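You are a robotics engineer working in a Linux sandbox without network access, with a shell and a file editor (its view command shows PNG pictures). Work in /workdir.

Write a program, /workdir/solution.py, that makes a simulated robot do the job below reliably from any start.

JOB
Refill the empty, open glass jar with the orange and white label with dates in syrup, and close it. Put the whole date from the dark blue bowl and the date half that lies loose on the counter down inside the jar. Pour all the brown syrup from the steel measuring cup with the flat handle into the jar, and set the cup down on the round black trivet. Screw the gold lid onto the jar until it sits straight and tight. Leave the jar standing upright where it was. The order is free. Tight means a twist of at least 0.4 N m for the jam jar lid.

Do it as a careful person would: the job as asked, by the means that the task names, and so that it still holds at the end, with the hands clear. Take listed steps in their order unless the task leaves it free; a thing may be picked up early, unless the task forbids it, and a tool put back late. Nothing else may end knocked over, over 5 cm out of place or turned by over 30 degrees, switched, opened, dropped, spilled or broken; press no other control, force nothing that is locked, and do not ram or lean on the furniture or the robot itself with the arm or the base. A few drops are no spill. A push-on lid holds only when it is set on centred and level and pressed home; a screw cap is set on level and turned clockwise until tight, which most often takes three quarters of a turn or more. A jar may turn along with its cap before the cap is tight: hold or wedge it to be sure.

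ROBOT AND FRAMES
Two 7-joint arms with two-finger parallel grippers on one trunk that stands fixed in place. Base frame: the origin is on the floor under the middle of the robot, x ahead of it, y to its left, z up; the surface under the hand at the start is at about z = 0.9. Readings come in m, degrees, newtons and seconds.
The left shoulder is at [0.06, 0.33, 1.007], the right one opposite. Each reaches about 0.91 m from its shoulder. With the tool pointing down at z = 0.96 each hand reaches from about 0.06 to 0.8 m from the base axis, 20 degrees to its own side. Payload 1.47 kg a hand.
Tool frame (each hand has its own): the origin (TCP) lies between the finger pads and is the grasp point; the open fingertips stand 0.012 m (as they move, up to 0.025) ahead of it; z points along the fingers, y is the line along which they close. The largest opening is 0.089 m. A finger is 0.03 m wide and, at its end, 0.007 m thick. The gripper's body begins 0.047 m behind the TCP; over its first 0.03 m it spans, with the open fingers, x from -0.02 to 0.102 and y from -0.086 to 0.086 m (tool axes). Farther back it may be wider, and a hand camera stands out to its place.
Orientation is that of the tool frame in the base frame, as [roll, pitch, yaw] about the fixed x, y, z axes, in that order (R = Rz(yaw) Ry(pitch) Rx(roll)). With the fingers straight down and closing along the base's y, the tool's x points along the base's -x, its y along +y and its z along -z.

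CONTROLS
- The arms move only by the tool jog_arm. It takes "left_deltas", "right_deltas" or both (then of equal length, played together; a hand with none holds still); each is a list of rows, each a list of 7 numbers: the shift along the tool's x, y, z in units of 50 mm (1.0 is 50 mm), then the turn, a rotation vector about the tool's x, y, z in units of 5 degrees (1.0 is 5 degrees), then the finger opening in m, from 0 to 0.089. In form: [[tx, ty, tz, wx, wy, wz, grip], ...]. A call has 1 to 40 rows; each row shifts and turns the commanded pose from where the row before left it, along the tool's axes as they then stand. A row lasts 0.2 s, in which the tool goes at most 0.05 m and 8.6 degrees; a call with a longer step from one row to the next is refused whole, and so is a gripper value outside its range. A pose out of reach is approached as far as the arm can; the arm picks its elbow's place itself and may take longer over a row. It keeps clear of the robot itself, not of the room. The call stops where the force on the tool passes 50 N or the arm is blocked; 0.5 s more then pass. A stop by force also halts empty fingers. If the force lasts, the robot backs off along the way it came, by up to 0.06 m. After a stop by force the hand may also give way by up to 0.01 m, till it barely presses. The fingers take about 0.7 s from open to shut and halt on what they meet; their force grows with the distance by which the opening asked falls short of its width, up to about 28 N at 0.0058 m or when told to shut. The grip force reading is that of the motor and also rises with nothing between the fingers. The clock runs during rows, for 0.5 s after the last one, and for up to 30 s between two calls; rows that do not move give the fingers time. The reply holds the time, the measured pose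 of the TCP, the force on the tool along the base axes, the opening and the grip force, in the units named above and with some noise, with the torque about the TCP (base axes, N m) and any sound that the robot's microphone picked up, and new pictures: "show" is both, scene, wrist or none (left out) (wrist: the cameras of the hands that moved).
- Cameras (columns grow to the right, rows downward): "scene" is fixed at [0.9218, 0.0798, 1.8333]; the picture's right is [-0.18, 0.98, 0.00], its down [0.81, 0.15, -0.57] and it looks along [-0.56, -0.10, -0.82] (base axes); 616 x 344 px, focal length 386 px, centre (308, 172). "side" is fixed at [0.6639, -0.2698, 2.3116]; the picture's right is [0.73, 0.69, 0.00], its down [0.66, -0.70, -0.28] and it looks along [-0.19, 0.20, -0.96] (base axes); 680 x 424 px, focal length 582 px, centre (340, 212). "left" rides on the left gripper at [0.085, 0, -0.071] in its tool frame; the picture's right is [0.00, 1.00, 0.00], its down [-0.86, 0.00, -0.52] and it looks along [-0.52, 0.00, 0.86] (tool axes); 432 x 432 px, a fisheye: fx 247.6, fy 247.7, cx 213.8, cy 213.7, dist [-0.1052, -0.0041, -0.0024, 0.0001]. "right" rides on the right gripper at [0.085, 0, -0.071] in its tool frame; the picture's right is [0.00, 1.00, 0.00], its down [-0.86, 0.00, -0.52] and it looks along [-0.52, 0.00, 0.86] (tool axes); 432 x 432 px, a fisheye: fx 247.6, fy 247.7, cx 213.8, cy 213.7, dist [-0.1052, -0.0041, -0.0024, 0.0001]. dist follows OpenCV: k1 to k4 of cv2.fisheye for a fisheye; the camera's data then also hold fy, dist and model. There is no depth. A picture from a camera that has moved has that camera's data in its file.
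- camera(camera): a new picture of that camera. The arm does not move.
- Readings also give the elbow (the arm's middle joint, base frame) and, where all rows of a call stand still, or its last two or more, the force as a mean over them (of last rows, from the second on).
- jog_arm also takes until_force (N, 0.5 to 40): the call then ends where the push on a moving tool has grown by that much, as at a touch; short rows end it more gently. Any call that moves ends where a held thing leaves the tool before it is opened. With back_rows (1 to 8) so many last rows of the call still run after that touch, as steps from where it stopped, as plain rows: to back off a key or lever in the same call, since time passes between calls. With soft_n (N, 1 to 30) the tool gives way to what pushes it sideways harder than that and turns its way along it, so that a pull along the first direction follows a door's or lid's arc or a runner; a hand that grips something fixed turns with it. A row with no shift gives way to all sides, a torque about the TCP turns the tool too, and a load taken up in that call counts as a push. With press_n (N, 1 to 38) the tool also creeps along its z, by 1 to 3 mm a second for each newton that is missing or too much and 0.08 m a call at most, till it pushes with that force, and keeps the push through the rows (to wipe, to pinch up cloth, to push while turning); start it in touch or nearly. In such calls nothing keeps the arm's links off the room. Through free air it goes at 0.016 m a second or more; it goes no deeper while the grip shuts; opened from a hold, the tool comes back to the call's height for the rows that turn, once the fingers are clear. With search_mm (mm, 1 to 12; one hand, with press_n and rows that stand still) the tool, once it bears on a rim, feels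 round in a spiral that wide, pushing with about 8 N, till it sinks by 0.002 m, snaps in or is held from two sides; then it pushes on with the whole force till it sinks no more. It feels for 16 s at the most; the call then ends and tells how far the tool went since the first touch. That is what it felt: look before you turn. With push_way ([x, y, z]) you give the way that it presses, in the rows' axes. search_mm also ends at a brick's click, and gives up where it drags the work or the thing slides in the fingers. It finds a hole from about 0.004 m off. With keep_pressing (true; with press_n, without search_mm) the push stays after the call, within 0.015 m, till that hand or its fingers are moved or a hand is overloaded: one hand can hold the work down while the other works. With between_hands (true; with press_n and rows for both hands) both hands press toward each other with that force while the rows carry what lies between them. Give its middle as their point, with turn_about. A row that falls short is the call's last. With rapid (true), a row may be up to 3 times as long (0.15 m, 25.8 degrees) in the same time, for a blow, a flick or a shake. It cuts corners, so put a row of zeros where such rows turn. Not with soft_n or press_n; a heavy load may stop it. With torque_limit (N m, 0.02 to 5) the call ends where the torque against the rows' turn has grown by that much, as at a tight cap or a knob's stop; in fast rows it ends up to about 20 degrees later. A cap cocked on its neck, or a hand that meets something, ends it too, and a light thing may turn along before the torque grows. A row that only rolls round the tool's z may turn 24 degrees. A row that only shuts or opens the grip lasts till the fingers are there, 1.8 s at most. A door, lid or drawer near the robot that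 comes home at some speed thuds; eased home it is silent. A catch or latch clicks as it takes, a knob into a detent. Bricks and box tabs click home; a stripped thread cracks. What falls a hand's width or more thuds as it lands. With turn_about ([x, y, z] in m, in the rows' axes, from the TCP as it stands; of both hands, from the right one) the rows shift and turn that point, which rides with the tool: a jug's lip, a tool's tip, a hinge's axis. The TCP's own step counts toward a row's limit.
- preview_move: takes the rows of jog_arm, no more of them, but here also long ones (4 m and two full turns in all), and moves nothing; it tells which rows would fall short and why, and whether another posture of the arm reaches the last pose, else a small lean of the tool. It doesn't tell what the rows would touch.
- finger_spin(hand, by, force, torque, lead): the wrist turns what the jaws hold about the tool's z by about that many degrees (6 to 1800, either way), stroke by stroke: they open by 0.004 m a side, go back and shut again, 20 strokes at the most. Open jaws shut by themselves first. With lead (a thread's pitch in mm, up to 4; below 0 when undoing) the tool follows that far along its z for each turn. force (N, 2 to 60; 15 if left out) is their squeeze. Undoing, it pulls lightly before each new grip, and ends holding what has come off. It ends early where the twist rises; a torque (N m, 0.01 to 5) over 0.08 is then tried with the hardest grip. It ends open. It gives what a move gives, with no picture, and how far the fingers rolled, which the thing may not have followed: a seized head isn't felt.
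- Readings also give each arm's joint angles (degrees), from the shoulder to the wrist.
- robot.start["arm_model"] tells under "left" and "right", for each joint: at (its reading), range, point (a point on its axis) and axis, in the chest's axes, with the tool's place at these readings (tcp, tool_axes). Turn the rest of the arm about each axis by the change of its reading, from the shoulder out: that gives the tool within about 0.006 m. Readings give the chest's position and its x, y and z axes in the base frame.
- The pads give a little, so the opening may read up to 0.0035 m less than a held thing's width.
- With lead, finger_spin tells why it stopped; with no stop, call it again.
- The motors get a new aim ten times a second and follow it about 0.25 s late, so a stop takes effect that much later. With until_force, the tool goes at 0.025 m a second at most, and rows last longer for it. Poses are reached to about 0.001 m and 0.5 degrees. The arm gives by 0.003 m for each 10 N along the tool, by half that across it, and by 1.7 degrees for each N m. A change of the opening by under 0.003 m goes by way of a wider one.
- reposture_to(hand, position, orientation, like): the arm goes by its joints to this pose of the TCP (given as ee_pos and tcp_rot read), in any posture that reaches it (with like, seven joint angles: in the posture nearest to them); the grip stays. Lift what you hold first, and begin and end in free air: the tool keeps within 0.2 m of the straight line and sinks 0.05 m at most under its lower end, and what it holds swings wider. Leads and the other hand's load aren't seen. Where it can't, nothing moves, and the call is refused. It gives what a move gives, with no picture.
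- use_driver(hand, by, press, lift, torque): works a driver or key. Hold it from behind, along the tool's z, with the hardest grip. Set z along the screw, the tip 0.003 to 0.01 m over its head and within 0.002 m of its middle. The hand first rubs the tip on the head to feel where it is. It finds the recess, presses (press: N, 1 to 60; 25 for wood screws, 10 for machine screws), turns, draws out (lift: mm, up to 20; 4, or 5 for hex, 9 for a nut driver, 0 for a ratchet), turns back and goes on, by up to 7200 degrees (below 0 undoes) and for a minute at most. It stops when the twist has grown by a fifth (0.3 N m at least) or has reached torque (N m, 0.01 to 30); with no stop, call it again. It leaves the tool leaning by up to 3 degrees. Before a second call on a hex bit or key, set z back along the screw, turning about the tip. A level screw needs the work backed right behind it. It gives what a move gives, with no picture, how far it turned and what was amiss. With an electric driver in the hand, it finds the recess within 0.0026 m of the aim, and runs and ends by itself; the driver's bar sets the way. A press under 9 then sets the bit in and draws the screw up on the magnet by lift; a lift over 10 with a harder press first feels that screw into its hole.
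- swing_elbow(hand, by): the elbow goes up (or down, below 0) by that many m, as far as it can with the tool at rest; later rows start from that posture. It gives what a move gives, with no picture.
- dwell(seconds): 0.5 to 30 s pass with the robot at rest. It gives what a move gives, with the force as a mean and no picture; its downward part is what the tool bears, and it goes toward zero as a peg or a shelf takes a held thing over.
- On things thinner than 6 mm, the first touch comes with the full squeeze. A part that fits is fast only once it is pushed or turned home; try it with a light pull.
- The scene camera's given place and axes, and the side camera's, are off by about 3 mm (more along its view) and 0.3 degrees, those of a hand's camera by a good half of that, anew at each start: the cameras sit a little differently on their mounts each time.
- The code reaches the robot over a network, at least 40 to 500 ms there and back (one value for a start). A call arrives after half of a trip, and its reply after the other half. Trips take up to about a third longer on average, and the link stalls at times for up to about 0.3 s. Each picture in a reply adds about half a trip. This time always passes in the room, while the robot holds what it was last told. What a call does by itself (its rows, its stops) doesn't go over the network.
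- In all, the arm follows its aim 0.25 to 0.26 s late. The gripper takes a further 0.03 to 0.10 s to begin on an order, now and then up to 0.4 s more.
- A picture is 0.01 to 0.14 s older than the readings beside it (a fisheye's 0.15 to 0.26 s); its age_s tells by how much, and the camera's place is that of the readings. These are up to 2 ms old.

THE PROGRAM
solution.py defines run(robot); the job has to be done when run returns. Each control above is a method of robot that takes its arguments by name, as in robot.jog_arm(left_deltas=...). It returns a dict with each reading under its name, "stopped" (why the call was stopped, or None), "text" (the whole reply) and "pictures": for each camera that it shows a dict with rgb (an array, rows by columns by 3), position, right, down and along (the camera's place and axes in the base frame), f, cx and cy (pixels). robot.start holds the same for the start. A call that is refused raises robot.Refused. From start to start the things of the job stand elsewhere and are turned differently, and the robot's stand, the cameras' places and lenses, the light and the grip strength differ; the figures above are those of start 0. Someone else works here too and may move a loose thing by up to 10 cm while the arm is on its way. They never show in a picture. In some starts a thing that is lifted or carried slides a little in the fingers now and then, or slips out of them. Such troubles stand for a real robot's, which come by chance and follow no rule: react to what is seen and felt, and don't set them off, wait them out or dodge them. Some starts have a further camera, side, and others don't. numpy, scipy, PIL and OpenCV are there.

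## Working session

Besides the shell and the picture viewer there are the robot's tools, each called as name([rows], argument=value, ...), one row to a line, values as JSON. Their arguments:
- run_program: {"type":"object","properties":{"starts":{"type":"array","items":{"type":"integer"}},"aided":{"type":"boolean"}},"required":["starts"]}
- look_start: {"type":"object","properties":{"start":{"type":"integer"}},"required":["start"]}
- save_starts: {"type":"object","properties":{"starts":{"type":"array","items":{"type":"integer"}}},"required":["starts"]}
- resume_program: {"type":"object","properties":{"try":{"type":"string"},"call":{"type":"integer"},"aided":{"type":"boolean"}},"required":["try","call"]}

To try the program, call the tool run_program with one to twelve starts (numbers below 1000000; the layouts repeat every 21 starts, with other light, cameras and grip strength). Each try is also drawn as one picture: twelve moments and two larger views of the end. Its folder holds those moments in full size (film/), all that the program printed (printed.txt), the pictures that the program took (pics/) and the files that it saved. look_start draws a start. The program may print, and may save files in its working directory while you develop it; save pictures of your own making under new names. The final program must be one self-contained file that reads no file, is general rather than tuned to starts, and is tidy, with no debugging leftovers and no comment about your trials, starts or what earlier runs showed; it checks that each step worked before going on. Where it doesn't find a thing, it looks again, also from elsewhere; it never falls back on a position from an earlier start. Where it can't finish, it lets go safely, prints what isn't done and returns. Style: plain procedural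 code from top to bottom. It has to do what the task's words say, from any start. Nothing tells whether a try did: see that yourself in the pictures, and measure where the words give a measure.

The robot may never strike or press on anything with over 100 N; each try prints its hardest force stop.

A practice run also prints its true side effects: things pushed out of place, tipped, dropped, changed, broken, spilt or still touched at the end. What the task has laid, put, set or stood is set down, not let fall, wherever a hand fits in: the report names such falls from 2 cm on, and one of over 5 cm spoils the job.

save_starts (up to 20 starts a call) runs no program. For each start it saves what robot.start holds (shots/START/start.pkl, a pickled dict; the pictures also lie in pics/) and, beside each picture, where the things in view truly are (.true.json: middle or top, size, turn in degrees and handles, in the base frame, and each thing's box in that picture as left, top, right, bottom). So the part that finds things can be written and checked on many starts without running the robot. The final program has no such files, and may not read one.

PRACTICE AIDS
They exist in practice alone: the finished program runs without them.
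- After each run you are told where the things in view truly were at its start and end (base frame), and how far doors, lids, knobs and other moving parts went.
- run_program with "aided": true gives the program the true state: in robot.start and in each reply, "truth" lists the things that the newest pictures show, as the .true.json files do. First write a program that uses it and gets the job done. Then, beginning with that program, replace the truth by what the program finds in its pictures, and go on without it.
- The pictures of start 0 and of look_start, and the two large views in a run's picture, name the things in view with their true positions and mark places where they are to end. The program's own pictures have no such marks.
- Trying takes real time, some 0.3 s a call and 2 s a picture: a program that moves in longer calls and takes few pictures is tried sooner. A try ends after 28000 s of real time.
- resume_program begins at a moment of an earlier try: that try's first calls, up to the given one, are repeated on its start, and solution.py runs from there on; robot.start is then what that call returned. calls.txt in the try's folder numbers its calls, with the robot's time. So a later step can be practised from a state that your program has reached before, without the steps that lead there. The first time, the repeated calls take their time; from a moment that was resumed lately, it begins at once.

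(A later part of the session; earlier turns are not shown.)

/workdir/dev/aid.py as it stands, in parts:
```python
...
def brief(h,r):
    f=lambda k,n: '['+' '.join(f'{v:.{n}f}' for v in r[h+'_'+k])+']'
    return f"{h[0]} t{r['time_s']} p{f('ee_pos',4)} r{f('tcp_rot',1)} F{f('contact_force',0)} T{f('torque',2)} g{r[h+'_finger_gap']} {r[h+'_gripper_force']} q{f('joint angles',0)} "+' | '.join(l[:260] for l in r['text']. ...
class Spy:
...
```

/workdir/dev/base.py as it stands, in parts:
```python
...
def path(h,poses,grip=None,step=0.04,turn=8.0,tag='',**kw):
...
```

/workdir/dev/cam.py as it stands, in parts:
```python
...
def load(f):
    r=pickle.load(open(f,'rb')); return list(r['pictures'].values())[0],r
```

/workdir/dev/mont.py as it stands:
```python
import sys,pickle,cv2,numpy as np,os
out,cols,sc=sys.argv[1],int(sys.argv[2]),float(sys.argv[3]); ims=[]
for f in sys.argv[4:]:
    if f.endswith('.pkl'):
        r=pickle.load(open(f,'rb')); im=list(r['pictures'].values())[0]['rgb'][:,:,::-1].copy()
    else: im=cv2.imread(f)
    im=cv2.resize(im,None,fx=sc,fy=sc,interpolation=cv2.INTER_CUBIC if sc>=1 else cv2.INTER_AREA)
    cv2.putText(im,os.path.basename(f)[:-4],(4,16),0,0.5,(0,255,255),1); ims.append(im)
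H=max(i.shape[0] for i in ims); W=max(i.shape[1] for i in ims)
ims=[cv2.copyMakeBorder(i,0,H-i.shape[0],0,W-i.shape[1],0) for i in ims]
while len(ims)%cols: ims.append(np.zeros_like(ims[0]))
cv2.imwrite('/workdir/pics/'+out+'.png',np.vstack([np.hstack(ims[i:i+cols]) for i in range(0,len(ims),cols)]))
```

run_program(starts=[1,2,3,4,5,6,7,8], aided=true)

```text
start 1: the program ran to its end; ended at 113 s after 76 calls; force stops 0; side effects: none; picture: runs/012_start1/film.png
truly, at the start (base frame, m): date middle [0.743, -0.108, 0.916], turned -90.0 degrees; orange marmalade jar middle [0.328, -0.02, 0.951], turned -32.0 degrees; date half middle [0.489, -0.144, 0.906], turned 143.0 degrees; measuring cup middle [0.418, -0.363, 0.926], turned -158.0 degrees; trivet middle [0.43, 0.148, 0.909], turned 3.0 degrees; jam jar lid middle [0.39, -0.15, 0.907], turned -90.0 degrees
truly, at the end (base frame, m): date middle [0.506, 0.02, 0.908], turned 110.0 degrees; orange marmalade jar middle [0.328, -0.02, 0.951], turned -32.0 degrees; date half middle [0.327, -0.024, 0.91], turned 30.0 degrees; measuring cup middle [0.418, -0.363, 0.926], turned -158.0 degrees; trivet middle [0.43, 0.148, 0.909], turned 3.0 degrees; jam jar lid middle [0.39, -0.15, 0.907], turned -90.0 degrees; spatula middle [0.4, 0.509, 0.904], turned -90.0 degrees; apple middle [0.625, 0.535, 0.933], turned 10.0 degrees; date bowl middle [0.743, -0.108, 0.919], turned -90.0 degrees; apple middle [0.65, 0.44, 0.933], turned -40.0 degrees
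truly, parts that move: pressure key slides from 0 (shut) to 2 (open) mm: -0 at the start, -0 to -0 on the way, -0 at the end; steam key slides from 0 (shut) to 2 (open) mm: -0 at the start, -0 to -0 on the way, -0 at the end; stop key slides from 0 (shut) to 2 (open) mm: -0 at the start, -0 to -0 on the way, -0 at the end; simmer key slides from 0 (shut) to 2 (open) mm: -0 at the start, -0 to -0 on the way, -0 at the end; minutes dial turns from 0 (shut) to 270 (open) degrees: 0 at the start, 0 to 0 on the way, 0 at the end; warm key slides from 0 (shut) to 2 (open) mm: -0 at the start, -0 to -0 on the way, -0 at the end
112.6 the date slipped out

start 2: the program ran to its end; ended at 122 s after 77 calls; force stops 0; side effects: none; picture: runs/012_start2/film.png
truly, at the start (base frame, m): date middle [0.693, -0.108, 0.916], turned -90.0 degrees; orange marmalade jar middle [0.491, -0.141, 0.951], turned 66.0 degrees; date half middle [0.503, 0.003, 0.906], turned -125.0 degrees; measuring cup middle [0.403, -0.336, 0.926], turned -103.0 degrees; trivet middle [0.377, 0.036, 0.909], turned -179.0 degrees; jam jar lid middle [0.34, -0.15, 0.907], turned -90.0 degrees; date bowl middle [0.693, -0.108, 0.919], turned -90.0 degrees
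truly, at the end (base frame, m): date middle [0.628, -0.163, 0.91], turned -24.0 degrees; orange marmalade jar middle [0.491, -0.141, 0.951], turned 66.0 degrees; date half middle [0.498, -0.157, 0.91], turned -157.0 degrees; measuring cup middle [0.403, -0.336, 0.926], turned -103.0 degrees; trivet middle [0.377, 0.036, 0.909], turned -179.0 degrees; jam jar lid middle [0.34, -0.15, 0.907], turned -90.0 degrees; date bowl middle [0.693, -0.108, 0.919], turned -90.0 degrees; steam key middle [0.709, -0.387, 1.032], slid to -0.0 (shut 0.0, open 0.002); pressure key middle [0.709, -0.387, 1.053], slid to -0.0 (shut 0.0, open 0.002); stop key middle [0.709, -0.387, 1.004], slid to -0.0 (shut 0.0, open 0.002); apple piece middle [0.765, -0.326, 1.047], turned -58.0 degrees; spatula middle [0.35, 0.509, 0.904], turned -90.0 degrees; apple piece middle [0.791, -0.305, 1.031], turned -137.0 degrees; apple piece middle [0.802, -0.295, 1.05], turned -147.0 degrees; apple piece middle [0.767, -0.378, 1.04], turned 76.0 degrees; apple piece middle [0.827, -0.281, 1.048], turned -123.0 degrees
truly, parts that move: pressure key slides from 0 (shut) to 2 (open) mm: -0 at the start, -0 to -0 on the way, -0 at the end; steam key slides from 0 (shut) to 2 (open) mm: -0 at the start, -0 to -0 on the way, -0 at the end; stop key slides from 0 (shut) to 2 (open) mm: -0 at the start, -0 to -0 on the way, -0 at the end; simmer key slides from 0 (shut) to 2 (open) mm: -0 at the start, -0 to -0 on the way, -0 at the end; minutes dial turns from 0 (shut) to 270 (open) degrees: 0 at the start, 0 to 0 on the way, 0 at the end
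121.5 the date slipped out

start 3: the program ran to its end; ended at 311 s after 187 calls; force stops 0; side effects: spilled 60 ml or g; something was spilt; picture: runs/012_start3/film.png
truly, at the start (base frame, m): date middle [0.693, -0.058, 0.916], turned -90.0 degrees; orange marmalade jar middle [0.351, 0.067, 0.951], turned -65.0 degrees; date half middle [0.278, 0.175, 0.906], turned -13.0 degrees; measuring cup middle [0.459, -0.341, 0.926], turned -129.0 degrees; trivet middle [0.461, 0.251, 0.909], turned -107.0 degrees; jam jar lid middle [0.34, -0.1, 0.907], turned -90.0 degrees
truly, at the end (base frame, m): date middle [0.365, 0.06, 0.914], turned -134.0 degrees; orange marmalade jar middle [0.351, 0.067, 0.951], turned -65.0 degrees; date half middle [0.341, 0.07, 0.91], turned 49.0 degrees; measuring cup middle [0.419, 0.245, 0.944], turned -174.0 degrees; trivet middle [0.461, 0.251, 0.909], turned -107.0 degrees; spatula middle [0.35, 0.559, 0.904], turned -90.0 degrees; apple middle [0.575, 0.585, 0.933], turned 10.0 degrees; apple middle [0.6, 0.49, 0.933], turned -40.0 degrees
truly, parts that move: pressure key slides from 0 (shut) to 2 (open) mm: -0 at the start, -0 to -0 on the way, -0 at the end; minutes dial turns from 0 (shut) to 270 (open) degrees: 0 at the start, 0 to 0 on the way, 0 at the end; steam key slides from 0 (shut) to 2 (open) mm: -0 at the start, -0 to -0 on the way, -0 at the end; stop key slides from 0 (shut) to 2 (open) mm: -0 at the start, -0 to -0 on the way, -0 at the end; top left drawer unit drawer slides from 0 (shut) to 475 (open) mm: 0 at the start, 0 to 0 on the way, 0 at the end; dial turns from 0 (shut) to 355 (open) degrees: 0 at the start, 0 to 0 on the way, 0 at the end; warm key slides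 from 0 (shut) to 2 (open) mm: -0 at the start, -0 to -0 on the way, -0 at the end; start key slides from 0 (shut) to 2 (open) mm: -0 at the start, -0 to -0 on the way, -0 at the end

start 4: the program ran to its end; ended at 399 s after 193 calls; force stops 0; side effects: spilled 60 ml or g; something was spilt; picture: runs/012_start4/film.png
truly, at the start (base frame, m): date middle [0.693, -0.058, 0.916], turned -90.0 degrees; orange marmalade jar middle [0.298, 0.024, 0.951], turned 56.0 degrees; date half middle [0.473, -0.127, 0.906], turned 88.0 degrees; measuring cup middle [0.316, -0.413, 0.926], turned -160.0 degrees; trivet middle [0.398, 0.285, 0.909], turned 28.0 degrees; jam jar lid middle [0.34, -0.1, 0.907], turned -90.0 degrees; pressure key middle [0.709, -0.337, 1.053], slid to -0.0 (shut 0.0, open 0.002)
truly, at the end (base frame, m): date middle [0.266, 0.05, 0.914], turned -100.0 degrees; orange marmalade jar middle [0.28, 0.053, 0.951], turned 82.0 degrees; date half middle [0.289, 0.051, 0.911], turned 73.0 degrees; measuring cup middle [0.345, 0.275, 0.944], turned -169.0 degrees; trivet middle [0.398, 0.285, 0.909], turned 28.0 degrees; spatula middle [0.35, 0.559, 0.904], turned -90.0 degrees; apple middle [0.575, 0.585, 0.933], turned 10.0 degrees; apple middle [0.6, 0.49, 0.933], turned -40.0 degrees
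truly, parts that move: pressure key slides from 0 (shut) to 2 (open) mm: -0 at the start, -0 to -0 on the way, -0 at the end; steam key slides from 0 (shut) to 2 (open) mm: -0 at the start, -0 to -0 on the way, -0 at the end; minutes dial turns from 0 (shut) to 270 (open) degrees: 0 at the start, 0 to 0 on the way, 0 at the end; stop key slides from 0 (shut) to 2 (open) mm: -0 at the start, -0 to -0 on the way, -0 at the end; dial turns from 0 (shut) to 355 (open) degrees: 0 at the start, 0 to 0 on the way, 0 at the end

start 5: the program ran to its end; ended at 112 s after 76 calls; force stops 0; side effects: none; picture: runs/012_start5/film.png
truly, at the start (base frame, m): date middle [0.643, -0.008, 0.916], turned -90.0 degrees; orange marmalade jar middle [0.401, 0.132, 0.951], turned -5.0 degrees; date half middle [0.268, 0.107, 0.906], turned 54.0 degrees; measuring cup middle [0.339, -0.191, 0.926], turned -57.0 degrees; trivet middle [0.28, 0.311, 0.909], turned 164.0 degrees; jam jar lid middle [0.29, -0.05, 0.907], turned -90.0 degrees
truly, at the end (base frame, m): date middle [0.403, 0.113, 0.916], turned 11.0 degrees; orange marmalade jar middle [0.401, 0.132, 0.951], turned -5.0 degrees; date half middle [0.395, 0.139, 0.91], turned 14.0 degrees; measuring cup middle [0.339, -0.191, 0.926], turned -57.0 degrees; trivet middle [0.28, 0.311, 0.909], turned 164.0 degrees; jam jar lid middle [0.29, -0.05, 0.907], turned -90.0 degrees; date bowl middle [0.643, -0.008, 0.919], turned -90.0 degrees; dial middle [0.55, -0.67, 0.948], turned to 0.0 degrees (shut 0.0, open 355.0); oats dish middle [0.595, 0.45, 0.923], turned -90.0 degrees; kitchen timer middle [0.55, -0.67, 0.917], turned -80.0 degrees; pressure key middle [0.659, -0.287, 1.053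], slid to -0.0 (shut 0.0, open 0.002); simmer key middle [0.701, -0.349, 1.053], slid to -0.0 (shut 0.0, open 0.002); steam key middle [0.659, -0.287, 1.032], slid to -0.0 (shut 0.0, open 0.002); warm key middle [0.701, -0.349, 1.032], slid to -0.0 (shut 0.0, open 0.002)
truly, parts that move: pressure key slides from 0 (shut) to 2 (open) mm: -0 at the start, -0 to -0 on the way, -0 at the end; simmer key slides from 0 (shut) to 2 (open) mm: -0 at the start, -0 to -0 on the way, -0 at the end; warm key slides from 0 (shut) to 2 (open) mm: -0 at the start, -0 to -0 on the way, -0 at the end; minutes dial turns from 0 (shut) to 270 (open) degrees: 0 at the start, 0 to 0 on the way, 0 at the end; start key slides from 0 (shut) to 2 (open) mm: -0 at the start, -0 to -0 on the way, -0 at the end; steam key slides from 0 (shut) to 2 (open) mm: -0 at the start, -0 to -0 on the way, -0 at the end; stop key slides from 0 (shut) to 2 (open) mm: -0 at the start, -0 to -0 on the way, -0 at the end; dial turns from 0 (shut) to 355 (open) degrees: 0 at the start, 0 to 0 on the way, 0 at the end
112.0 the left hand did not get where it should

start 6: the program ran to its end; ended at 235 s after 149 calls; force stops 0; side effects: jam jar tipped; spilled 60 ml or g; jam jar was pushed out of place; jam jar is still touched; jam jar/cap is still touched; something was spilt; picture: runs/012_start6/film.png
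truly, at the start (base frame, m): date middle [0.693, -0.008, 0.916], turned -90.0 degrees; orange marmalade jar middle [0.457, 0.025, 0.951], turned -49.0 degrees; date half middle [0.295, 0.228, 0.906], turned -152.0 degrees; measuring cup middle [0.467, -0.238, 0.926], turned -16.0 degrees; trivet middle [0.472, 0.335, 0.909], turned 18.0 degrees; jam jar lid middle [0.34, -0.05, 0.907], turned -90.0 degrees
truly, at the end (base frame, m): date middle [0.419, 0.09, 0.914], turned -101.0 degrees; orange marmalade jar middle [0.416, 0.108, 0.935], turned 29.0 degrees; date half middle [0.44, 0.073, 0.916], turned -153.0 degrees; measuring cup middle [0.446, 0.303, 0.944], turned -131.0 degrees; trivet middle [0.472, 0.335, 0.909], turned 18.0 degrees; jam jar lid middle [0.33, -0.498, 1.221], turned 136.0 degrees; date bowl middle [0.693, -0.008, 0.919], turned -90.0 degrees; oats dish middle [0.645, 0.45, 0.923], turned -90.0 degrees; dial middle [0.6, -0.67, 0.948], turned to 0.0 degrees (shut 0.0, open 355.0)
truly, parts that move: pressure key slides from 0 (shut) to 2 (open) mm: -0 at the start, -0 to -0 on the way, -0 at the end; steam key slides from 0 (shut) to 2 (open) mm: -0 at the start, -0 to -0 on the way, -0 at the end; stop key slides from 0 (shut) to 2 (open) mm: -0 at the start, -0 to -0 on the way, -0 at the end; simmer key slides from 0 (shut) to 2 (open) mm: -0 at the start, -0 to -0 on the way, -0 at the end; warm key slides from 0 (shut) to 2 (open) mm: -0 at the start, -0 to -0 on the way, -0 at the end; minutes dial turns from 0 (shut) to 270 (open) degrees: 0 at the start, 0 to 0 on the way, 0 at the end; start key slides from 0 (shut) to 2 (open) mm: -0 at the start, -0 to -0 on the way, -0 at the end; dial turns from 0 (shut) to 355 (open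) degrees: 0 at the start, 0 to 0 on the way, 0 at the end
234.8 the hand met something beside the jar

start 7: the program ran to its end; ended at 383 s after 184 calls; force stops 0; side effects: spilled 60 ml or g; something was spilt; picture: runs/012_start7/film.png
truly, at the start (base frame, m): date middle [0.693, -0.058, 0.916], turned -90.0 degrees; orange marmalade jar middle [0.355, -0.206, 0.951], turned -110.0 degrees; date half middle [0.351, 0.03, 0.906], turned -98.0 degrees; measuring cup middle [0.449, -0.376, 0.926], turned 120.0 degrees; trivet middle [0.503, 0.177, 0.909], turned -103.0 degrees; jam jar lid middle [0.34, -0.1, 0.907], turned -90.0 degrees
truly, at the end (base frame, m): date middle [0.352, -0.223, 0.921], turned 153.0 degrees; orange marmalade jar middle [0.354, -0.205, 0.951], turned -111.0 degrees; date half middle [0.364, -0.199, 0.91], turned -151.0 degrees; measuring cup middle [0.462, 0.188, 0.944], turned 165.0 degrees; trivet middle [0.503, 0.177, 0.909], turned -103.0 degrees; spatula middle [0.35, 0.559, 0.904], turned -90.0 degrees; jam jar lid middle [0.354, -0.205, 1.0], turned 139.0 degrees; apple middle [0.575, 0.585, 0.933], turned 10.0 degrees; apple middle [0.6, 0.49, 0.933], turned -40.0 degrees
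truly, parts that move: minutes dial turns from 0 (shut) to 270 (open) degrees: 0 at the start, 0 to 0 on the way, 0 at the end; steam key slides from 0 (shut) to 2 (open) mm: -0 at the start, -0 to -0 on the way, -0 at the end; stop key slides from 0 (shut) to 2 (open) mm: -0 at the start, -0 to -0 on the way, -0 at the end; pressure key slides from 0 (shut) to 2 (open) mm: -0 at the start, -0 to -0 on the way, -0 at the end; dial turns from 0 (shut) to 355 (open) degrees: 0 at the start, 0 to 0 on the way, 0 at the end; warm key slides from 0 (shut) to 2 (open) mm: -0 at the start, -0 to -0 on the way, -0 at the end; start key slides from 0 (shut) to 2 (open) mm: -0 at the start, -0 to -0 on the way, -0 at the end; simmer key slides from 0 (shut) to 2 (open) mm: -0 at the start, -0 to -0 on the way, -0 at the end

start 8: the program ran to its end; ended at 95 s after 67 calls; force stops 0; side effects: none; picture: runs/012_start8/film.png
truly, at the start (base frame, m): date middle [0.693, -0.058, 0.916], turned -90.0 degrees; orange marmalade jar middle [0.432, -0.188, 0.951], turned -167.0 degrees; date half middle [0.482, -0.013, 0.906], turned -151.0 degrees; measuring cup middle [0.357, -0.377, 0.926], turned 41.0 degrees; trivet middle [0.332, 0.087, 0.909], turned 16.0 degrees; jam jar lid middle [0.34, -0.1, 0.907], turned -90.0 degrees
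truly, at the end (base frame, m): date middle [0.706, -0.025, 0.917], turned -17.0 degrees; orange marmalade jar middle [0.432, -0.188, 0.951], turned -167.0 degrees; date half middle [0.439, -0.185, 0.91], turned -160.0 degrees; measuring cup middle [0.357, -0.377, 0.926], turned 41.0 degrees; trivet middle [0.332, 0.087, 0.909], turned 16.0 degrees; date bowl middle [0.693, -0.058, 0.919], turned -90.0 degrees; apple piece middle [0.802, -0.245, 1.05], turned -147.0 degrees; apple piece middle [0.827, -0.231, 1.048], turned -123.0 degrees; apple piece middle [0.791, -0.255, 1.031], turned -137.0 degrees; apple piece middle [0.765, -0.276, 1.047], turned -58.0 degrees; apple piece middle [0.85, -0.233, 1.027], turned -145.0 degrees; apple piece middle [0.831, -0.264, 1.049], turned 69.0 degrees; apple piece middle [0.801, -0.294, 1.055], turned -113.0 degrees; apple piece middle [0.867, -0.265, 1.04], turned 109.0 degrees; pressure key middle [0.709, -0.336, 1.053], slid to -0.0 (shut 0.0, open 0.002); inner pot middle [0.832, -0.3, 1.056], turned -57.0 degrees
truly, parts that move: pressure key slides from 0 (shut) to 2 (open) mm: -0 at the start, -0 to -0 on the way, -0 at the end; simmer key slides from 0 (shut) to 2 (open) mm: -0 at the start, -0 to -0 on the way, -0 at the end; minutes dial turns from 0 (shut) to 270 (open) degrees: 0 at the start, 0 to 0 on the way, 0 at the end; warm key slides from 0 (shut) to 2 (open) mm: -0 at the start, -0 to -0 on the way, -0 at the end; start key slides from 0 (shut) to 2 (open) mm: -0 at the start, -0 to -0 on the way, -0 at the end; steam key slides from 0 (shut) to 2 (open) mm: -0 at the start, -0 to -0 on the way, -0 at the end; stop key slides from 0 (shut) to 2 (open) mm: -0 at the start, -0 to -0 on the way, -0 at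 the end
94.9 the date slipped out
```

```bash
cd /workdir/dev; cat > lg.sh <<'EOF'
#!/bin/bash
# lg.sh run from to [width]
awk -v a=$2 -v b=$3 '{ if ($1+0>0) n=$1+0; if (n>=a && n<=b) print }' /workdir/runs/$1/log.txt | sed -E 's/<put_in_jar|<pour_syrup|<close_jar|take_picture<//g; s/the force on the tool changed by as much as was asked.*/touch/' | cut -c1-${4:-170}
EOF
chmod +x lg.sh; ./lg.sh 012_start8 60 66; echo; ./lg.sh 012_start1 62 76; echo; ./lg.sh 012_start2 63 72; echo; ./lg.sh 012_start5 68 76 330
```

```text
60 move<move_exactly r t86.7 p[0.6881 -0.0599 0.9784] r[169.0 -4.7 90.3] F[0 -1 0] T[-0.04 0.01 0.01] g0.0399 0.1 q[23 34 0 71 -0 63 -66]  
61 camera right confirm_unmoved<reach_around 
62 feel_down<reach_around r t89.8 p[0.6888 -0.0603 0.9380] r[169.0 -4.7 90.3] F[0 0 0] T[-0.01 -0.01 -0.02] g0.0399 0.1 q[23 35 0 76 -0 57 -66]  
63 set_grip<pinch_gently r t91.2 p[0.6888 -0.0602 0.9380] r[169.0 -4.7 90.3] F[1 -1 -0] T[-0.02 0.03 0.02] g0.0277 0.2 q[23 35 0 76 -0 57 -66]  
64 set_grip<pinch_gently r t92.5 p[0.6888 -0.0603 0.9380] r[169.0 -4.7 90.3] F[0 -0 -0] T[0.01 0.01 -0.01] g0.0239 3.1 q[23 35 0 76 -0 57 -66]  
65 rise r t94.9 p[0.6886 -0.0591 1.0707] r[169.0 -4.7 90.3] F[0 0 -0] T[-0.02 -0.03 -0.04] g0.022 0.1 q[23 37 1 51 -1 80 -66] heard: thud | stopped in row 8 (right hand):
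66 camera right take_picture 
      # date [0.706, -0.025, 0.917] -17.0 64

62 set_grip<pinch_gently r t95.6 p[0.7345 -0.1089 0.9385] r[162.9 -5.4 90.9] F[0 -0 -0] T[-0.04 -0.01 -0.02] g0.028 0.1 q[17 36 1 76 -1 49 -71]  
63 set_grip<pinch_gently r t97.0 p[0.7347 -0.1089 0.9389] r[162.9 -5.4 90.9] F[-1 0 -0] T[-0.02 0.00 -0.02] g0.023 1.5 q[17 36 1 76 -1 49 -71]  
64 set_grip<pinch_gently r t98.4 p[0.7347 -0.1089 0.9389] r[162.9 -5.4 90.9] F[0 0 -0] T[-0.02 0.02 -0.03] g0.0221 6.8 q[17 36 1 76 -1 49 -71]  
65 rise r t100.7 p[0.7351 -0.1096 1.0736] r[163.0 -5.3 90.9] F[1 1 -0] T[-0.04 -0.01 0.03] g0.0221 6.9 q[17 37 2 53 -2 72 -71]  
66 swing<travel<camera_over<look_down r t102.7 p[0.4287 -0.0364 1.1238] r[172.9 -3.3 64.2] F[-1 1 5] T[-0.07 -0.07 -0.04] g0.0182 0.0 q[34 -5 7 99 -4 81 -23] heard: thud 
67 swing<travel<camera_over<look_down r t103.9 p[0.5034 -0.0966 1.1245] r[174.5 -6.9 70.3] F[0 0 0] T[0.02 0.00 -0.01] g0.0182 0.1 q[28 -2 -0 96 1 77 -43]  
68 swing<travel<camera_over<look_down r t105.6 p[0.2719 -0.0842 1.0753] r[180.0 0.0 49.0] F[1 -0 0] T[0.02 0.01 0.03] g0.0182 0.0 q[48 -30 1 127 1 83 -0]  
69 camera_over<look_down r t106.6 p[0.2724 -0.0840 1.0752] r[-179.9 0.1 49.0] F[-1 -0 0] T[0.02 0.00 0.02] g0.0182 0.0 q[48 -30 1 127 1 83 -0]  
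70 camera right look_down 
      # date [0.506, 0.02, 0.908] 110.0 155
71 move<move_exactly r t108.5 p[0.3281 -0.0199 1.0753] r[-179.9 0.1 49.0] F[0 -0 -0] T[0.02 0.01 -0.01] g0.0182 0.1 q[47 -13 2 113 0 80 -0]  
72 camera right confirm_unmoved 
73 move<move_exactly r t110.4 p[0.3280 -0.0196 1.0423] r[-179.9 0.1 49.0] F[1 -0 0] T[0.00 0.03 -0.02] g0.0182 0.0 q[47 -13 2 118 1 75 -0]  
74 feel_down r t112.6 p[0.3279 -0.0203 1.0303] r[-179.9 0.1 49.0] F[1 -0 0] T[0.01 0.00 0.00] g0.0182 0.2 q[47 -13 2 120 1 73 -0]  
75 camera right take_picture 
76 camera left take_picture 

63 set_grip<pinch_gently r t103.3 p[0.6886 -0.1098 0.9377] r[168.6 -4.1 90.3] F[-1 1 -1] T[0.03 -0.02 0.01] g0.0239 3.1 q[18 31 1 83 -1 54 -70]  
64 rise r t105.7 p[0.6882 -0.1135 1.0732] r[168.7 -4.1 90.3] F[-0 0 -0] T[-0.03 0.02 0.00] g0.0239 3.2 q[18 30 2 62 -1 76 -70]  
65 swing<travel<camera_over<look_down r t107.8 p[0.5150 -0.1468 1.0990] r[175.9 -2.1 47.0] F[0 0 2] T[-0.01 0.01 0.02] g0.0219 0.1 q[25 -0 -1 96 -3 80 -23] heard: thud | 
66 swing<travel<camera_over<look_down r t109.0 p[0.5509 -0.1445 1.1237] r[176.3 -4.8 57.1] F[-0 -0 0] T[0.03 0.02 0.00] g0.0219 0.1 q[23 5 -2 87 0 82 -36]  
67 swing<travel<camera_over<look_down r t110.8 p[0.4131 -0.1754 1.0750] r[-180.0 -0.1 23.7] F[0 0 0] T[-0.01 -0.02 -0.01] g0.0219 0.1 q[22 -18 1 118 0 80 -0]  
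68 camera_over<look_down r t112.0 p[0.4134 -0.1752 1.0750] r[180.0 0.0 23.8] F[0 1 1] T[0.00 -0.01 0.01] g0.0219 0.1 q[22 -18 1 118 0 80 -0]  
69 camera right look_down 
      # date [0.628, -0.163, 0.91] -24.0 0
70 move<move_exactly r t114.1 p[0.4918 -0.1387 1.0763] r[180.0 0.0 23.8] F[0 -1 0] T[0.01 -0.01 0.01] g0.0219 0.1 q[22 -1 2 100 0 81 0]  
71 move<move_exactly r t115.4 p[0.4905 -0.1414 1.0755] r[180.0 0.0 23.8] F[0 1 0] T[-0.02 -0.03 -0.02] g0.0219 0.1 q[22 -2 1 101 0 81 -0]  
72 camera right confirm_unmoved 

68 set_grip<pinch_gently l t102.0 p[0.6389 -0.0060 0.9377] r[169.4 5.8 89.6] F[-1 -0 1] T[-0.02 0.01 0.01] g0.0275 0.0 q[31 32 -0 82 0 54 120]  
69 set_grip<pinch_gently l t103.4 p[0.6389 -0.0060 0.9377] r[169.4 5.8 89.6] F[-0 -0 -0] T[-0.02 0.00 -0.01] g0.0237 3.5 q[31 32 -0 82 0 54 120]  
70 rise l t105.7 p[0.6390 -0.0056 1.0738] r[169.7 6.0 89.6] F[0 -0 1] T[0.00 0.00 0.00] g0.0237 3.9 q[30 32 -1 59 0 77 120]  
71 swing<travel<camera_over<look_down l t109.0 p[0.3271 0.1748 1.0749] r[-179.8 0.1 -30.1] F[1 -0 0] T[0.03 0.04 0.00] g0.0237 3.2 q[30 -33 -0 129 -0 84 0]  
72 camera_over<look_down l t110.0 p[0.3275 0.1747 1.0750] r[-179.8 0.2 -30.0] F[-0 0 -0] T[0.02 0.00 0.00] g0.0237 3.4 q[30 -33 -0 129 -0 84 0]  
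73 camera left look_down 
      # date [0.327, 0.175, 1.052] 149.0 13
74 move<move_exactly l t112.0 p[0.4016 0.1328 1.0742] r[-179.8 0.2 -30.0] F[1 -0 -1] T[0.01 -0.04 0.00] g0.0213 0.1 q[30 -16 0 116 -0 80 0] heard: thud | stopped in row 5 (left hand): the held thing left the tool; the commanded pose is now the measured one 
75 camera right take_picture 
      # date [0.403, 0.113, 0.916] 11.0 55
      # date half [0.395, 0.139, 0.91] 14.0 0
76 camera left take_picture 
```

```bash
cd /workdir/dev; for s in 3 7; do n=$(grep -n "set_grip<take_cup" ../runs/012_start$s/log.txt | head -1 | cut -d: -f2 | cut -d' ' -f1); ./lg.sh 012_start$s $n $((n+20)) 160| grep -v camera; echo; done
```

```text
88 set_grip<take_cup r t122.7 p[0.4422 -0.3619 0.9520] r[179.9 -20.0 51.0] F[0 -0 -1] T[0.01 -0.01 0.00] g0.0245 0.2 q[30 -30 -41 146 -2 47 -58] head pan, tilt:
89 set_grip<take_cup r t124.1 p[0.4422 -0.3619 0.9520] r[179.9 -20.0 51.0] F[-0 -0 0] T[0.02 0.03 -0.01] g0.0178 25.5 q[30 -30 -41 146 -2 47 -58] head pan, tilt
91 take_cup r t127.3 p[0.4427 -0.3618 1.0806] r[179.9 -19.9 51.0] F[1 0 -2] T[-0.07 0.04 0.00] g0.0178 25.6 q[30 -34 -34 128 -3 68 -52] head pan, tilt: [-4.8, 4
      # cup [0.452, -0.351, 1.04] -129.0 23
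93 pour_syrup r t135.1 p[0.3098 0.1743 1.0776] r[-179.9 -20.4 -69.2] F[1 1 0] T[-0.13 0.00 -0.01] g0.0178 26.4 q[52 44 44 42 -41 119 146] head pan, tilt: [-4.8,
      # cup [0.318, 0.154, 1.044] 111.0 12
95 pour_syrup r t138.8 p[0.3154 0.1614 1.1044] r[-179.9 9.6 -69.0] F[-1 1 -1] T[0.02 0.01 0.00] g0.0178 26.1 q[8 19 63 83 -10 80 139] head pan, tilt: [-4.8, 49.
      # cup [0.314, 0.165, 1.063] 111.0 49
97 pour_syrup r t145.0 p[0.3267 0.1308 1.1212] r[179.9 35.0 -69.1] F[0 1 -0] T[-0.02 -0.01 -0.01] g0.0178 26.2 q[-17 -8 61 104 42 70 102] head pan, tilt: [-4.8,
      # cup [0.319, 0.151, 1.085] 110.0 74
99 pour_syrup r t151.3 p[0.3424 0.0905 1.1285] r[179.8 59.7 -69.3] F[-1 0 -1] T[-0.02 -0.02 0.00] g0.0178 25.9 q[-14 -14 43 118 72 78 76] head pan, tilt: [-4.8,
      # cup [0.33, 0.123, 1.105] -68.0 99
101 pour_syrup r t159.0 p[0.3631 0.0338 1.1213] r[1.9 88.2 112.6] F[-0 0 0] T[-0.06 -0.02 0.01] g0.0178 25.9 q[-15 -5 32 131 91 96 53] head pan, tilt: [-4.8, 49
      # cup [0.348, 0.073, 1.12] -69.0 131
103 pour_syrup r t163.6 p[0.3631 0.0338 1.1213] r[1.8 88.2 112.5] F[-1 -0 -1] T[-0.04 -0.01 -0.01] g0.0178 25.9 q[-15 -5 32 131 91 96 53] head pan, tilt: [-4.8,
104 pour_syrup r t169.2 p[0.3098 0.1739 1.0772] r[179.8 -19.9 -69.0] F[-0 1 0] T[0.00 0.00 -0.02] g0.0178 26.4 q[51 43 45 43 -41 119 146] head pan, tilt: [-4.8,
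      # cup [0.316, 0.158, 1.039] 111.0 19
106 pour_syrup r t173.8 p[0.3919 0.2430 1.0797] r[-179.7 -19.9 5.8] F[0 0 -0] T[-0.03 0.05 -0.02] g0.0178 25.7 q[37 41 56 58 -52 90 75] head pan, tilt: [-4.8, 4
      # cup [0.409, 0.244, 1.041] -174.0 19
108 move r t176.2 p[0.3928 0.2425 0.9834] r[-179.7 -20.1 5.7] F[0 1 0] T[0.00 -0.02 -0.01] g0.0178 26.2 q[29 42 56 75 -54 77 82] head pan, tilt: [-4.8, 49.2] 

91 set_grip<take_cup r t163.2 p[0.4358 -0.3528 0.9524] r[179.9 -19.8 -59.9] F[0 -0 -0] T[-0.03 -0.01 0.00] g0.0241 0.1 q[49 -30 -39 143 -43 62 94]  
92 set_grip<take_cup r t165.0 p[0.4358 -0.3527 0.9525] r[179.9 -19.8 -59.8] F[1 0 1] T[-0.01 0.03 0.01] g0.018 22.1 q[49 -30 -39 143 -43 62 94]  
94 take_cup r t169.2 p[0.4362 -0.3526 1.0802] r[179.9 -19.7 -59.9] F[-0 0 -1] T[0.03 0.07 0.00] g0.018 22.0 q[50 -33 -32 126 -37 82 87]  
      # cup [0.442, -0.364, 1.038] 120.0 26
96 pour_syrup r t175.1 p[0.2972 -0.1064 1.0778] r[-180.0 -20.0 -59.9] F[-0 0 -0] T[-0.05 0.00 0.01] g0.018 21.8 q[63 -24 -5 122 -19 91 120]  
      # date [0.353, -0.224, 0.922] 152.0 120
      # cup [0.308, -0.125, 1.044] 120.0 12
98 pour_syrup r t179.8 p[0.3044 -0.1184 1.1049] r[-179.9 9.8 -60.2] F[-0 1 -1] T[0.03 0.02 0.01] g0.018 22.3 q[63 -34 -20 124 -2 86 106]  
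      # cup [0.302, -0.115, 1.063] 120.0 49
100 pour_syrup r t186.9 p[0.3205 -0.1464 1.1203] r[179.8 35.0 -60.2] F[1 1 -2] T[0.04 -0.03 0.00] g0.018 21.7 q[64 -38 -38 124 13 86 92]  
      # cup [0.309, -0.128, 1.084] 119.0 74
102 pour_syrup r t194.1 p[0.3416 -0.1841 1.1280] r[-179.7 59.8 -59.8] F[0 -0 -0] T[-0.05 -0.04 0.01] g0.018 21.8 q[70 -41 -59 124 25 91 80]  
      # cup [0.324, -0.154, 1.105] -61.0 99
104 pour_syrup r t202.7 p[0.3722 -0.2363 1.1213] r[0.6 88.2 120.6] F[0 -0 -1] T[-0.07 0.01 0.00] g0.018 22.3 q[85 -51 -87 122 35 98 73]  
      # cup [0.351, -0.2, 1.12] -60.0 131
106 pour_syrup r t208.2 p[0.3721 -0.2362 1.1212] r[0.9 88.2 120.9] F[0 0 -1] T[-0.03 0.01 -0.02] g0.018 22.1 q[85 -51 -87 122 35 98 73]  [0.01, -0.04, -0.57]
107 pour_syrup r t214.1 p[0.2979 -0.1063 1.0775] r[-179.7 -20.1 -60.2] F[0 1 -1] T[0.02 -0.01 -0.02] g0.018 22.3 q[60 -24 -2 122 -19 91 119]  
      # cup [0.306, -0.121, 1.039] 120.0 19
109 pour_syrup r t219.5 p[0.4352 0.1949 1.0788] r[180.0 -20.1 -15.0] F[-0 -0 -1] T[0.00 0.01 0.00] g0.018 22.4 q[63 33 -2 57 -18 86 77]  
      # cup [0.451, 0.19, 1.04] 165.0 19
111 move r t222.8 p[0.4352 0.1941 0.9842] r[180.0 -20.2 -15.0] F[1 -0 1] T[-0.04 -0.05 -0.02] g0.018 21.8 q[62 30 -2 76 -20 70 82]  
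```

```bash
cd /workdir/dev; sed -i "s/'right joints','left joints','stops so'/'right joints','left joints','stops so','head pan'/" aid.py; for s in 4 6; do grep "# cup" ../runs/012_start$s/log.txt | tr -s ' ' | tr '\n' ';' ; grep -m2 "set_grip<take_cup" ../runs/012_start$s/log.txt | tail -1 | grep -o "g0[^q]*"; done; grep "# cup" ../runs/011_start0/log.txt | tr -s ' '| tr '\n' ';'
python3 - <<'EOF'
s=open('mont.py').read()
s=s.replace("r=pickle.load(open(f,'rb')); im=list(r['pictures'].values())[0]['rgb'][:,:,::-1].copy()","r=pickle.load(open(f,'rb')); im=(cv2.imdecode(r['pic']['rgb'],1) if 'pic' in r else list(r['pictures'].values())[0]['rgb'])[:,:,::-1].copy()")
s=s.replace("os.path.basename(f)[:-4]","os.path.basename(os.path.dirname(f))+' '+os.path.basename(f)[:-4]")
open('mont.py','w').write(s)
EOF
echo; ./lg.sh 012_start6 138 149 200 | cut -c1-175; python3 mont.py m 3 1 ../runs/012_start7/c{086,089,095,099}.pkl ../runs/012_start6/c146.pkl ../runs/012_start6/c149.pkl
```

```text
 # cup [0.316, -0.413, 0.926] -160.0 0; # cup [0.298, -0.42, 1.036] -160.0 32; # cup [0.376, -0.038, 1.034] -20.0 33; # cup [0.38, -0.048, 1.054] 2.0 57; # cup [0.379, -0.04, 1.074] 30.0 77; # cup [0.368, -0.017, 1.097] 58.0 100; # cup [0.347, 0.026, 1.117] 74.0 129; # cup [0.38, -0.039, 1.033] -20.0 30; # cup [0.331, 0.271, 1.034] -169.0 30; # cup [0.345, 0.275, 0.944] -169.0 0;g0.0181 23.8 
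 # cup [0.467, -0.238, 0.926] -16.0 0; # cup [0.484, -0.243, 1.037] -16.0 29; # cup [0.518, -0.061, 1.035] -56.0 29; # cup [0.521, -0.068, 1.062] -56.0 59; # cup [0.513, -0.057, 1.086] -59.0 84; # cup [0.495, -0.03, 1.11] 124.0 109; # cup [0.464, 0.017, 1.127] 124.0 141; # cup [0.517, -0.062, 1.035] -56.0 28; # cup [0.433, 0.29, 1.036] -131.0 29; # cup [0.446, 0.303, 0.944] -131.0 0;g0.0179 27.8 
 # cup [0.455, -0.251, 0.926] 98.0 0; # cup [0.456, -0.252, 1.053] 98.0 0; # cup [0.433, 0.109, 1.051] 157.0 1; # cup [0.432, 0.114, 1.062] 162.0 31; # cup [0.435, 0.103, 1.073] 173.0 55; # cup [0.445, 0.082, 1.087] -163.0 82; # cup [0.46, 0.047, 1.099] -132.0 114; # cup [0.432, 0.111, 1.052] 158.0 3; # cup [0.315, 0.237, 1.053] 173.0 3; # cup [0.314, 0.238, 0.944] 173.0 0;
138 rise<take_lid r t218.7 p[0.3392 -0.0530 1.0723] r[179.9 0.2 44.9] F[0 -1 0] T[-0.03 0.03 0.01] g0.0608 27.8 q[41 -16 3 116 1 80 -1]  
139 swing<travel<park r t220.4 p[0.3344 -0.2767 1.2048] r[-177.7 4.6 -23.5] F[-0 0 1] T[0.00 -0.03 -0.02] g0.0608 28.3 q[2 -29 3 103 6 108 30]  
140 swing<travel<park r t222.7 p[0.3302 -0.4997 1.2370] r[179.9 9.9 -90.1] F[1 -0 -1] T[0.00 0.01 0.02] g0.0608 27.9 q[-38 -16 -1 87 8 115 55]  
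141 set_grip<hold_jar l t223.9 p[0.3302 0.4992 1.2372] r[-180.0 9.8 90.1] F[0 -1 -0] T[0.00 -0.01 -0.01] g0.0886 0.1 q[-38 -16 -1 87 8 115 55]  
142 swing<travel<hold_jar l t226.4 p[0.3627 0.3041 1.2065] r[-174.5 -42.1 70.1] F[0 0 -0] T[-0.02 -0.02 -0.02] g0.0886 0.1 q[11 -28 18 111 -34 105 93]  
143 swing<travel<hold_jar l t228.4 p[0.3954 0.1086 1.0748] r[180.0 -76.0 0.0] F[-1 1 0] T[0.01 0.01 0.00] g0.0886 0.2 q[54 -41 2 160 -93 52 116]  
144 move<move_exactly l t229.8 p[0.3952 0.1075 1.0433] r[179.7 -75.9 0.2] F[-1 -0 0] T[0.00 -0.01 -0.01] g0.0886 0.2 q[53 -38 2 162 -97 53 123]  
145 move<move_exactly l t231.0 p[0.3962 0.1074 1.0434] r[179.6 -75.9 0.3] F[1 0 0] T[-0.02 0.01 -0.03] g0.0886 0.0 q[53 -37 2 162 -97 52 123]  
146 camera left confirm_unmoved<hold_jar 
      # lid [0.33, -0.498, 1.221] 136.0 10
147 feel_down<hold_jar l t234.8 p[0.3979 0.1079 0.9772] r[-180.0 -75.9 -0.1] F[-0 -1 0] T[0.01 -0.01 0.00] g0.0886 0.1 q[52 -27 4 164 -105 56 138] stopped in row 15 (left hand
148 camera right take_picture 
149 camera left take_picture 
```

View /workdir/pics/m.png

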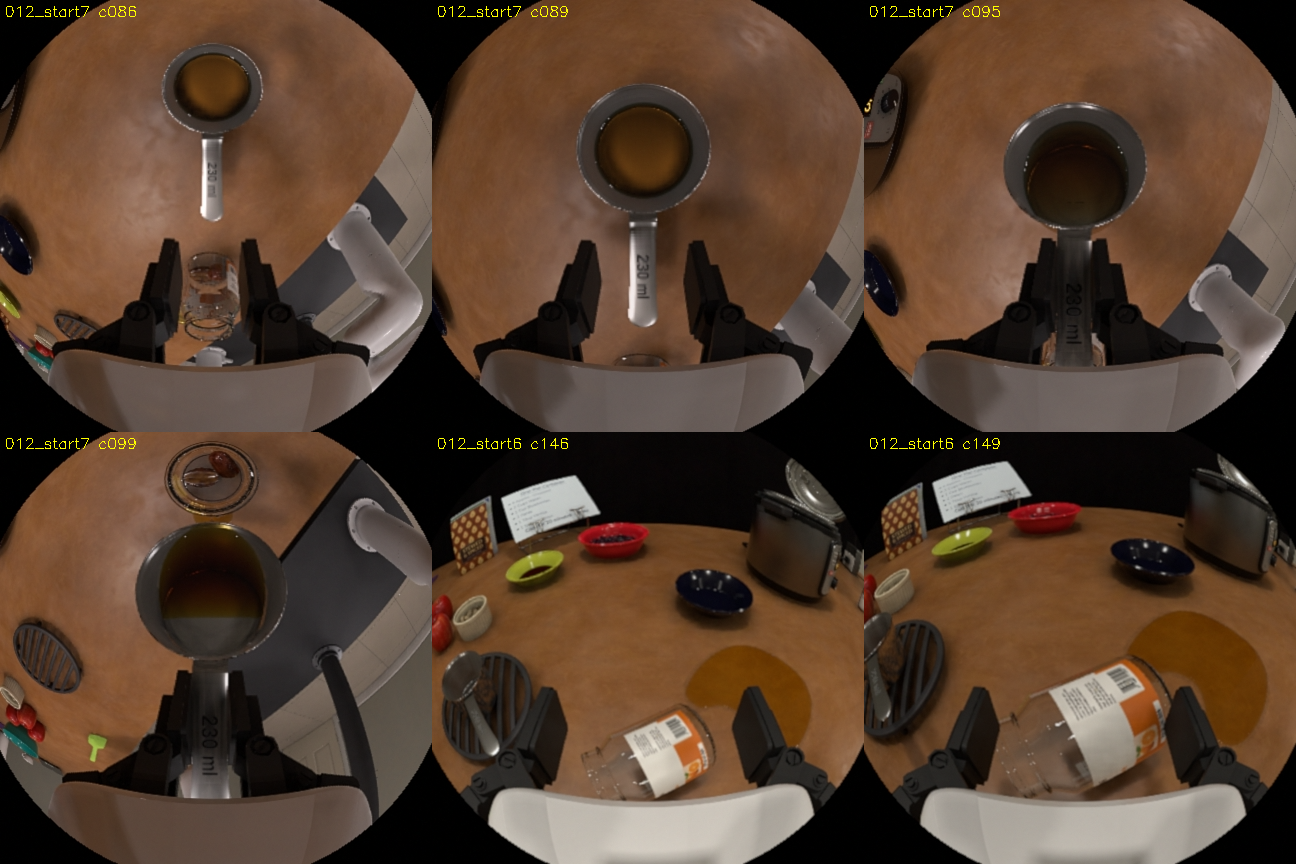

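```bash
cd /workdir/dev; for s in 3 4 7; do echo == $s; grep -E "^[0-9]+ (close_jar|feel_down<close_jar)|# lid|# jar" ../runs/012_start$s/log.txt | sed -E 's/ q\[[^]]*\]//; s/head pan[^|]*//; s/close_jar//' | cut -c1-135; done
```

```text
== 3
      # jar [0.351, 0.067, 0.951] -65.0 0
      # lid [0.34, -0.1, 0.907] -90.0 0
      # lid [0.331, -0.497, 1.22] 50.0 10
      # lid [0.351, 0.068, 1.108] -159.0 0
143 feel_down< r t231.4 p[0.3505 0.0667 1.0196] r[-180.0 0.0 60.0] F[0 0 0] T[-0.02 -0.08 0.02] g0.0612 25.3 | stopped in row 12 (right
      # lid [0.351, 0.067, 1.003] -159.0 0
149  r t242.1 p[0.3504 0.0670 1.0150] r[-179.9 -0.2 24.1] F[-2 -1 4] T[-0.10 0.05 0.06] g0.0603 25.8 
154  r t254.0 p[0.3509 0.0674 1.0154] r[-179.9 0.1 23.9] F[-3 -3 5] T[0.03 0.09 0.03] g0.0607 25.7 
159  r t266.5 p[0.3516 0.0676 1.0152] r[179.8 0.1 24.3] F[-2 -2 6] T[0.10 0.08 0.04] g0.0611 25.7 
165  r t277.7 p[0.3507 0.0672 1.0160] r[180.0 0.1 61.5] F[0 1 -1] T[-0.11 0.07 -0.20] g0.0608 25.7 | stopped in row 12 (right hand): th
169  r t283.8 p[0.3506 0.0668 1.0162] r[-179.9 0.1 92.1] F[-1 -1 2] T[0.08 -0.06 0.37] g0.0613 25.4 
170  r t284.9 p[0.3507 0.0670 1.0162] r[-179.9 0.0 87.8] F[2 1 0] T[-0.04 0.01 0.53] g0.0613 25.7 
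171  r t286.1 p[0.3511 0.0672 1.0162] r[-179.8 0.1 83.7] F[-0 0 2] T[-0.03 0.03 0.62] g0.0613 25.8 
      # lid [0.351, 0.067, 1.0] -61.0 0
== 4
      # jar [0.298, 0.024, 0.951] 56.0 0
      # lid [0.34, -0.1, 0.907] -90.0 0
      # jar [0.28, 0.053, 0.951] 82.0 0
      # lid [0.33, 0.497, 1.221] 57.0 10
      # lid [0.28, 0.052, 1.108] 166.0 0
150 feel_down< l t303.0 p[0.2806 0.0524 1.0192] r[-179.8 0.1 -169.9] F[0 1 -0] T[-0.05 -0.01 0.01] g0.0604 22.7 stopped in row 13 (left
      # lid [0.28, 0.053, 1.003] 166.0 0
155  l t314.6 p[0.2808 0.0522 1.0156] r[-180.0 0.1 153.9] F[1 -1 5] T[-0.08 0.04 0.02] g0.0612 24.1  
160  l t328.4 p[0.2802 0.0526 1.0148] r[179.8 0.0 154.4] F[1 1 5] T[0.16 0.01 0.07] g0.0603 23.7  
165  l t341.7 p[0.2805 0.0523 1.0153] r[-180.0 -0.2 153.6] F[-2 1 4] T[0.05 0.04 0.06] g0.0603 23.4  
170  l t353.8 p[0.2804 0.0526 1.0154] r[179.9 0.0 -169.0] F[0 -1 1] T[0.02 0.06 -0.16] g0.0609 23.8 stopped in row 12 (left hand): the 
175  l t362.6 p[0.2798 0.0531 1.0172] r[-180.0 -0.1 -137.7] F[1 -2 3] T[-0.01 0.04 0.42] g0.0606 23.5  
176  l t364.1 p[0.2800 0.0529 1.0172] r[180.0 0.0 -141.8] F[2 0 3] T[0.03 0.01 0.53] g0.0606 23.5  
177  l t365.6 p[0.2802 0.0529 1.0171] r[179.9 -0.1 -146.1] F[0 -1 3] T[0.03 -0.01 0.68] g0.0606 23.7  
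      # lid [0.28, 0.053, 1.0] -95.0 0
== 7
      # jar [0.355, -0.206, 0.951] -110.0 0
      # lid [0.34, -0.1, 0.907] -90.0 0
      # lid [0.33, -0.498, 1.22] 50.0 10
      # lid [0.354, -0.206, 1.108] 40.0 0
145 feel_down< r t295.1 p[0.3544 -0.2035 1.0193] r[180.0 -0.1 -100.1] F[-0 1 1] T[0.03 -0.07 0.04] g0.0614 21.9 stopped in row 12 (righ
      # lid [0.354, -0.205, 1.003] 40.0 0
150  r t306.7 p[0.3541 -0.2048 1.0153] r[-179.9 -0.1 -135.6] F[-2 -1 4] T[-0.03 0.03 0.09] g0.0604 21.9  
155  r t320.3 p[0.3542 -0.2047 1.0145] r[179.9 0.3 -135.9] F[-1 -1 4] T[0.02 0.03 0.06] g0.0608 21.5  
160  r t334.1 p[0.3544 -0.2046 1.0148] r[179.8 0.2 -136.1] F[-2 0 4] T[-0.03 -0.02 0.06] g0.0611 22.2  
165  r t346.3 p[0.3541 -0.2050 1.0154] r[-179.9 0.0 -99.3] F[-1 -1 0] T[0.04 0.00 -0.25] g0.0606 21.4 stopped in row 12 (right hand): t
169  r t354.4 p[0.3541 -0.2048 1.0159] r[-179.7 0.0 -67.8] F[-0 -0 0] T[-0.02 0.04 0.39] g0.061 21.7  
170  r t356.0 p[0.3540 -0.2048 1.0159] r[-179.8 0.0 -72.0] F[1 -1 -0] T[-0.04 -0.06 0.51] g0.061 21.8  
171  r t357.5 p[0.3539 -0.2048 1.0159] r[-179.8 0.0 -76.4] F[-2 -1 -0] T[0.02 -0.07 0.71] g0.061 21.6  
      # lid [0.354, -0.205, 1.0] 139.0 0
```

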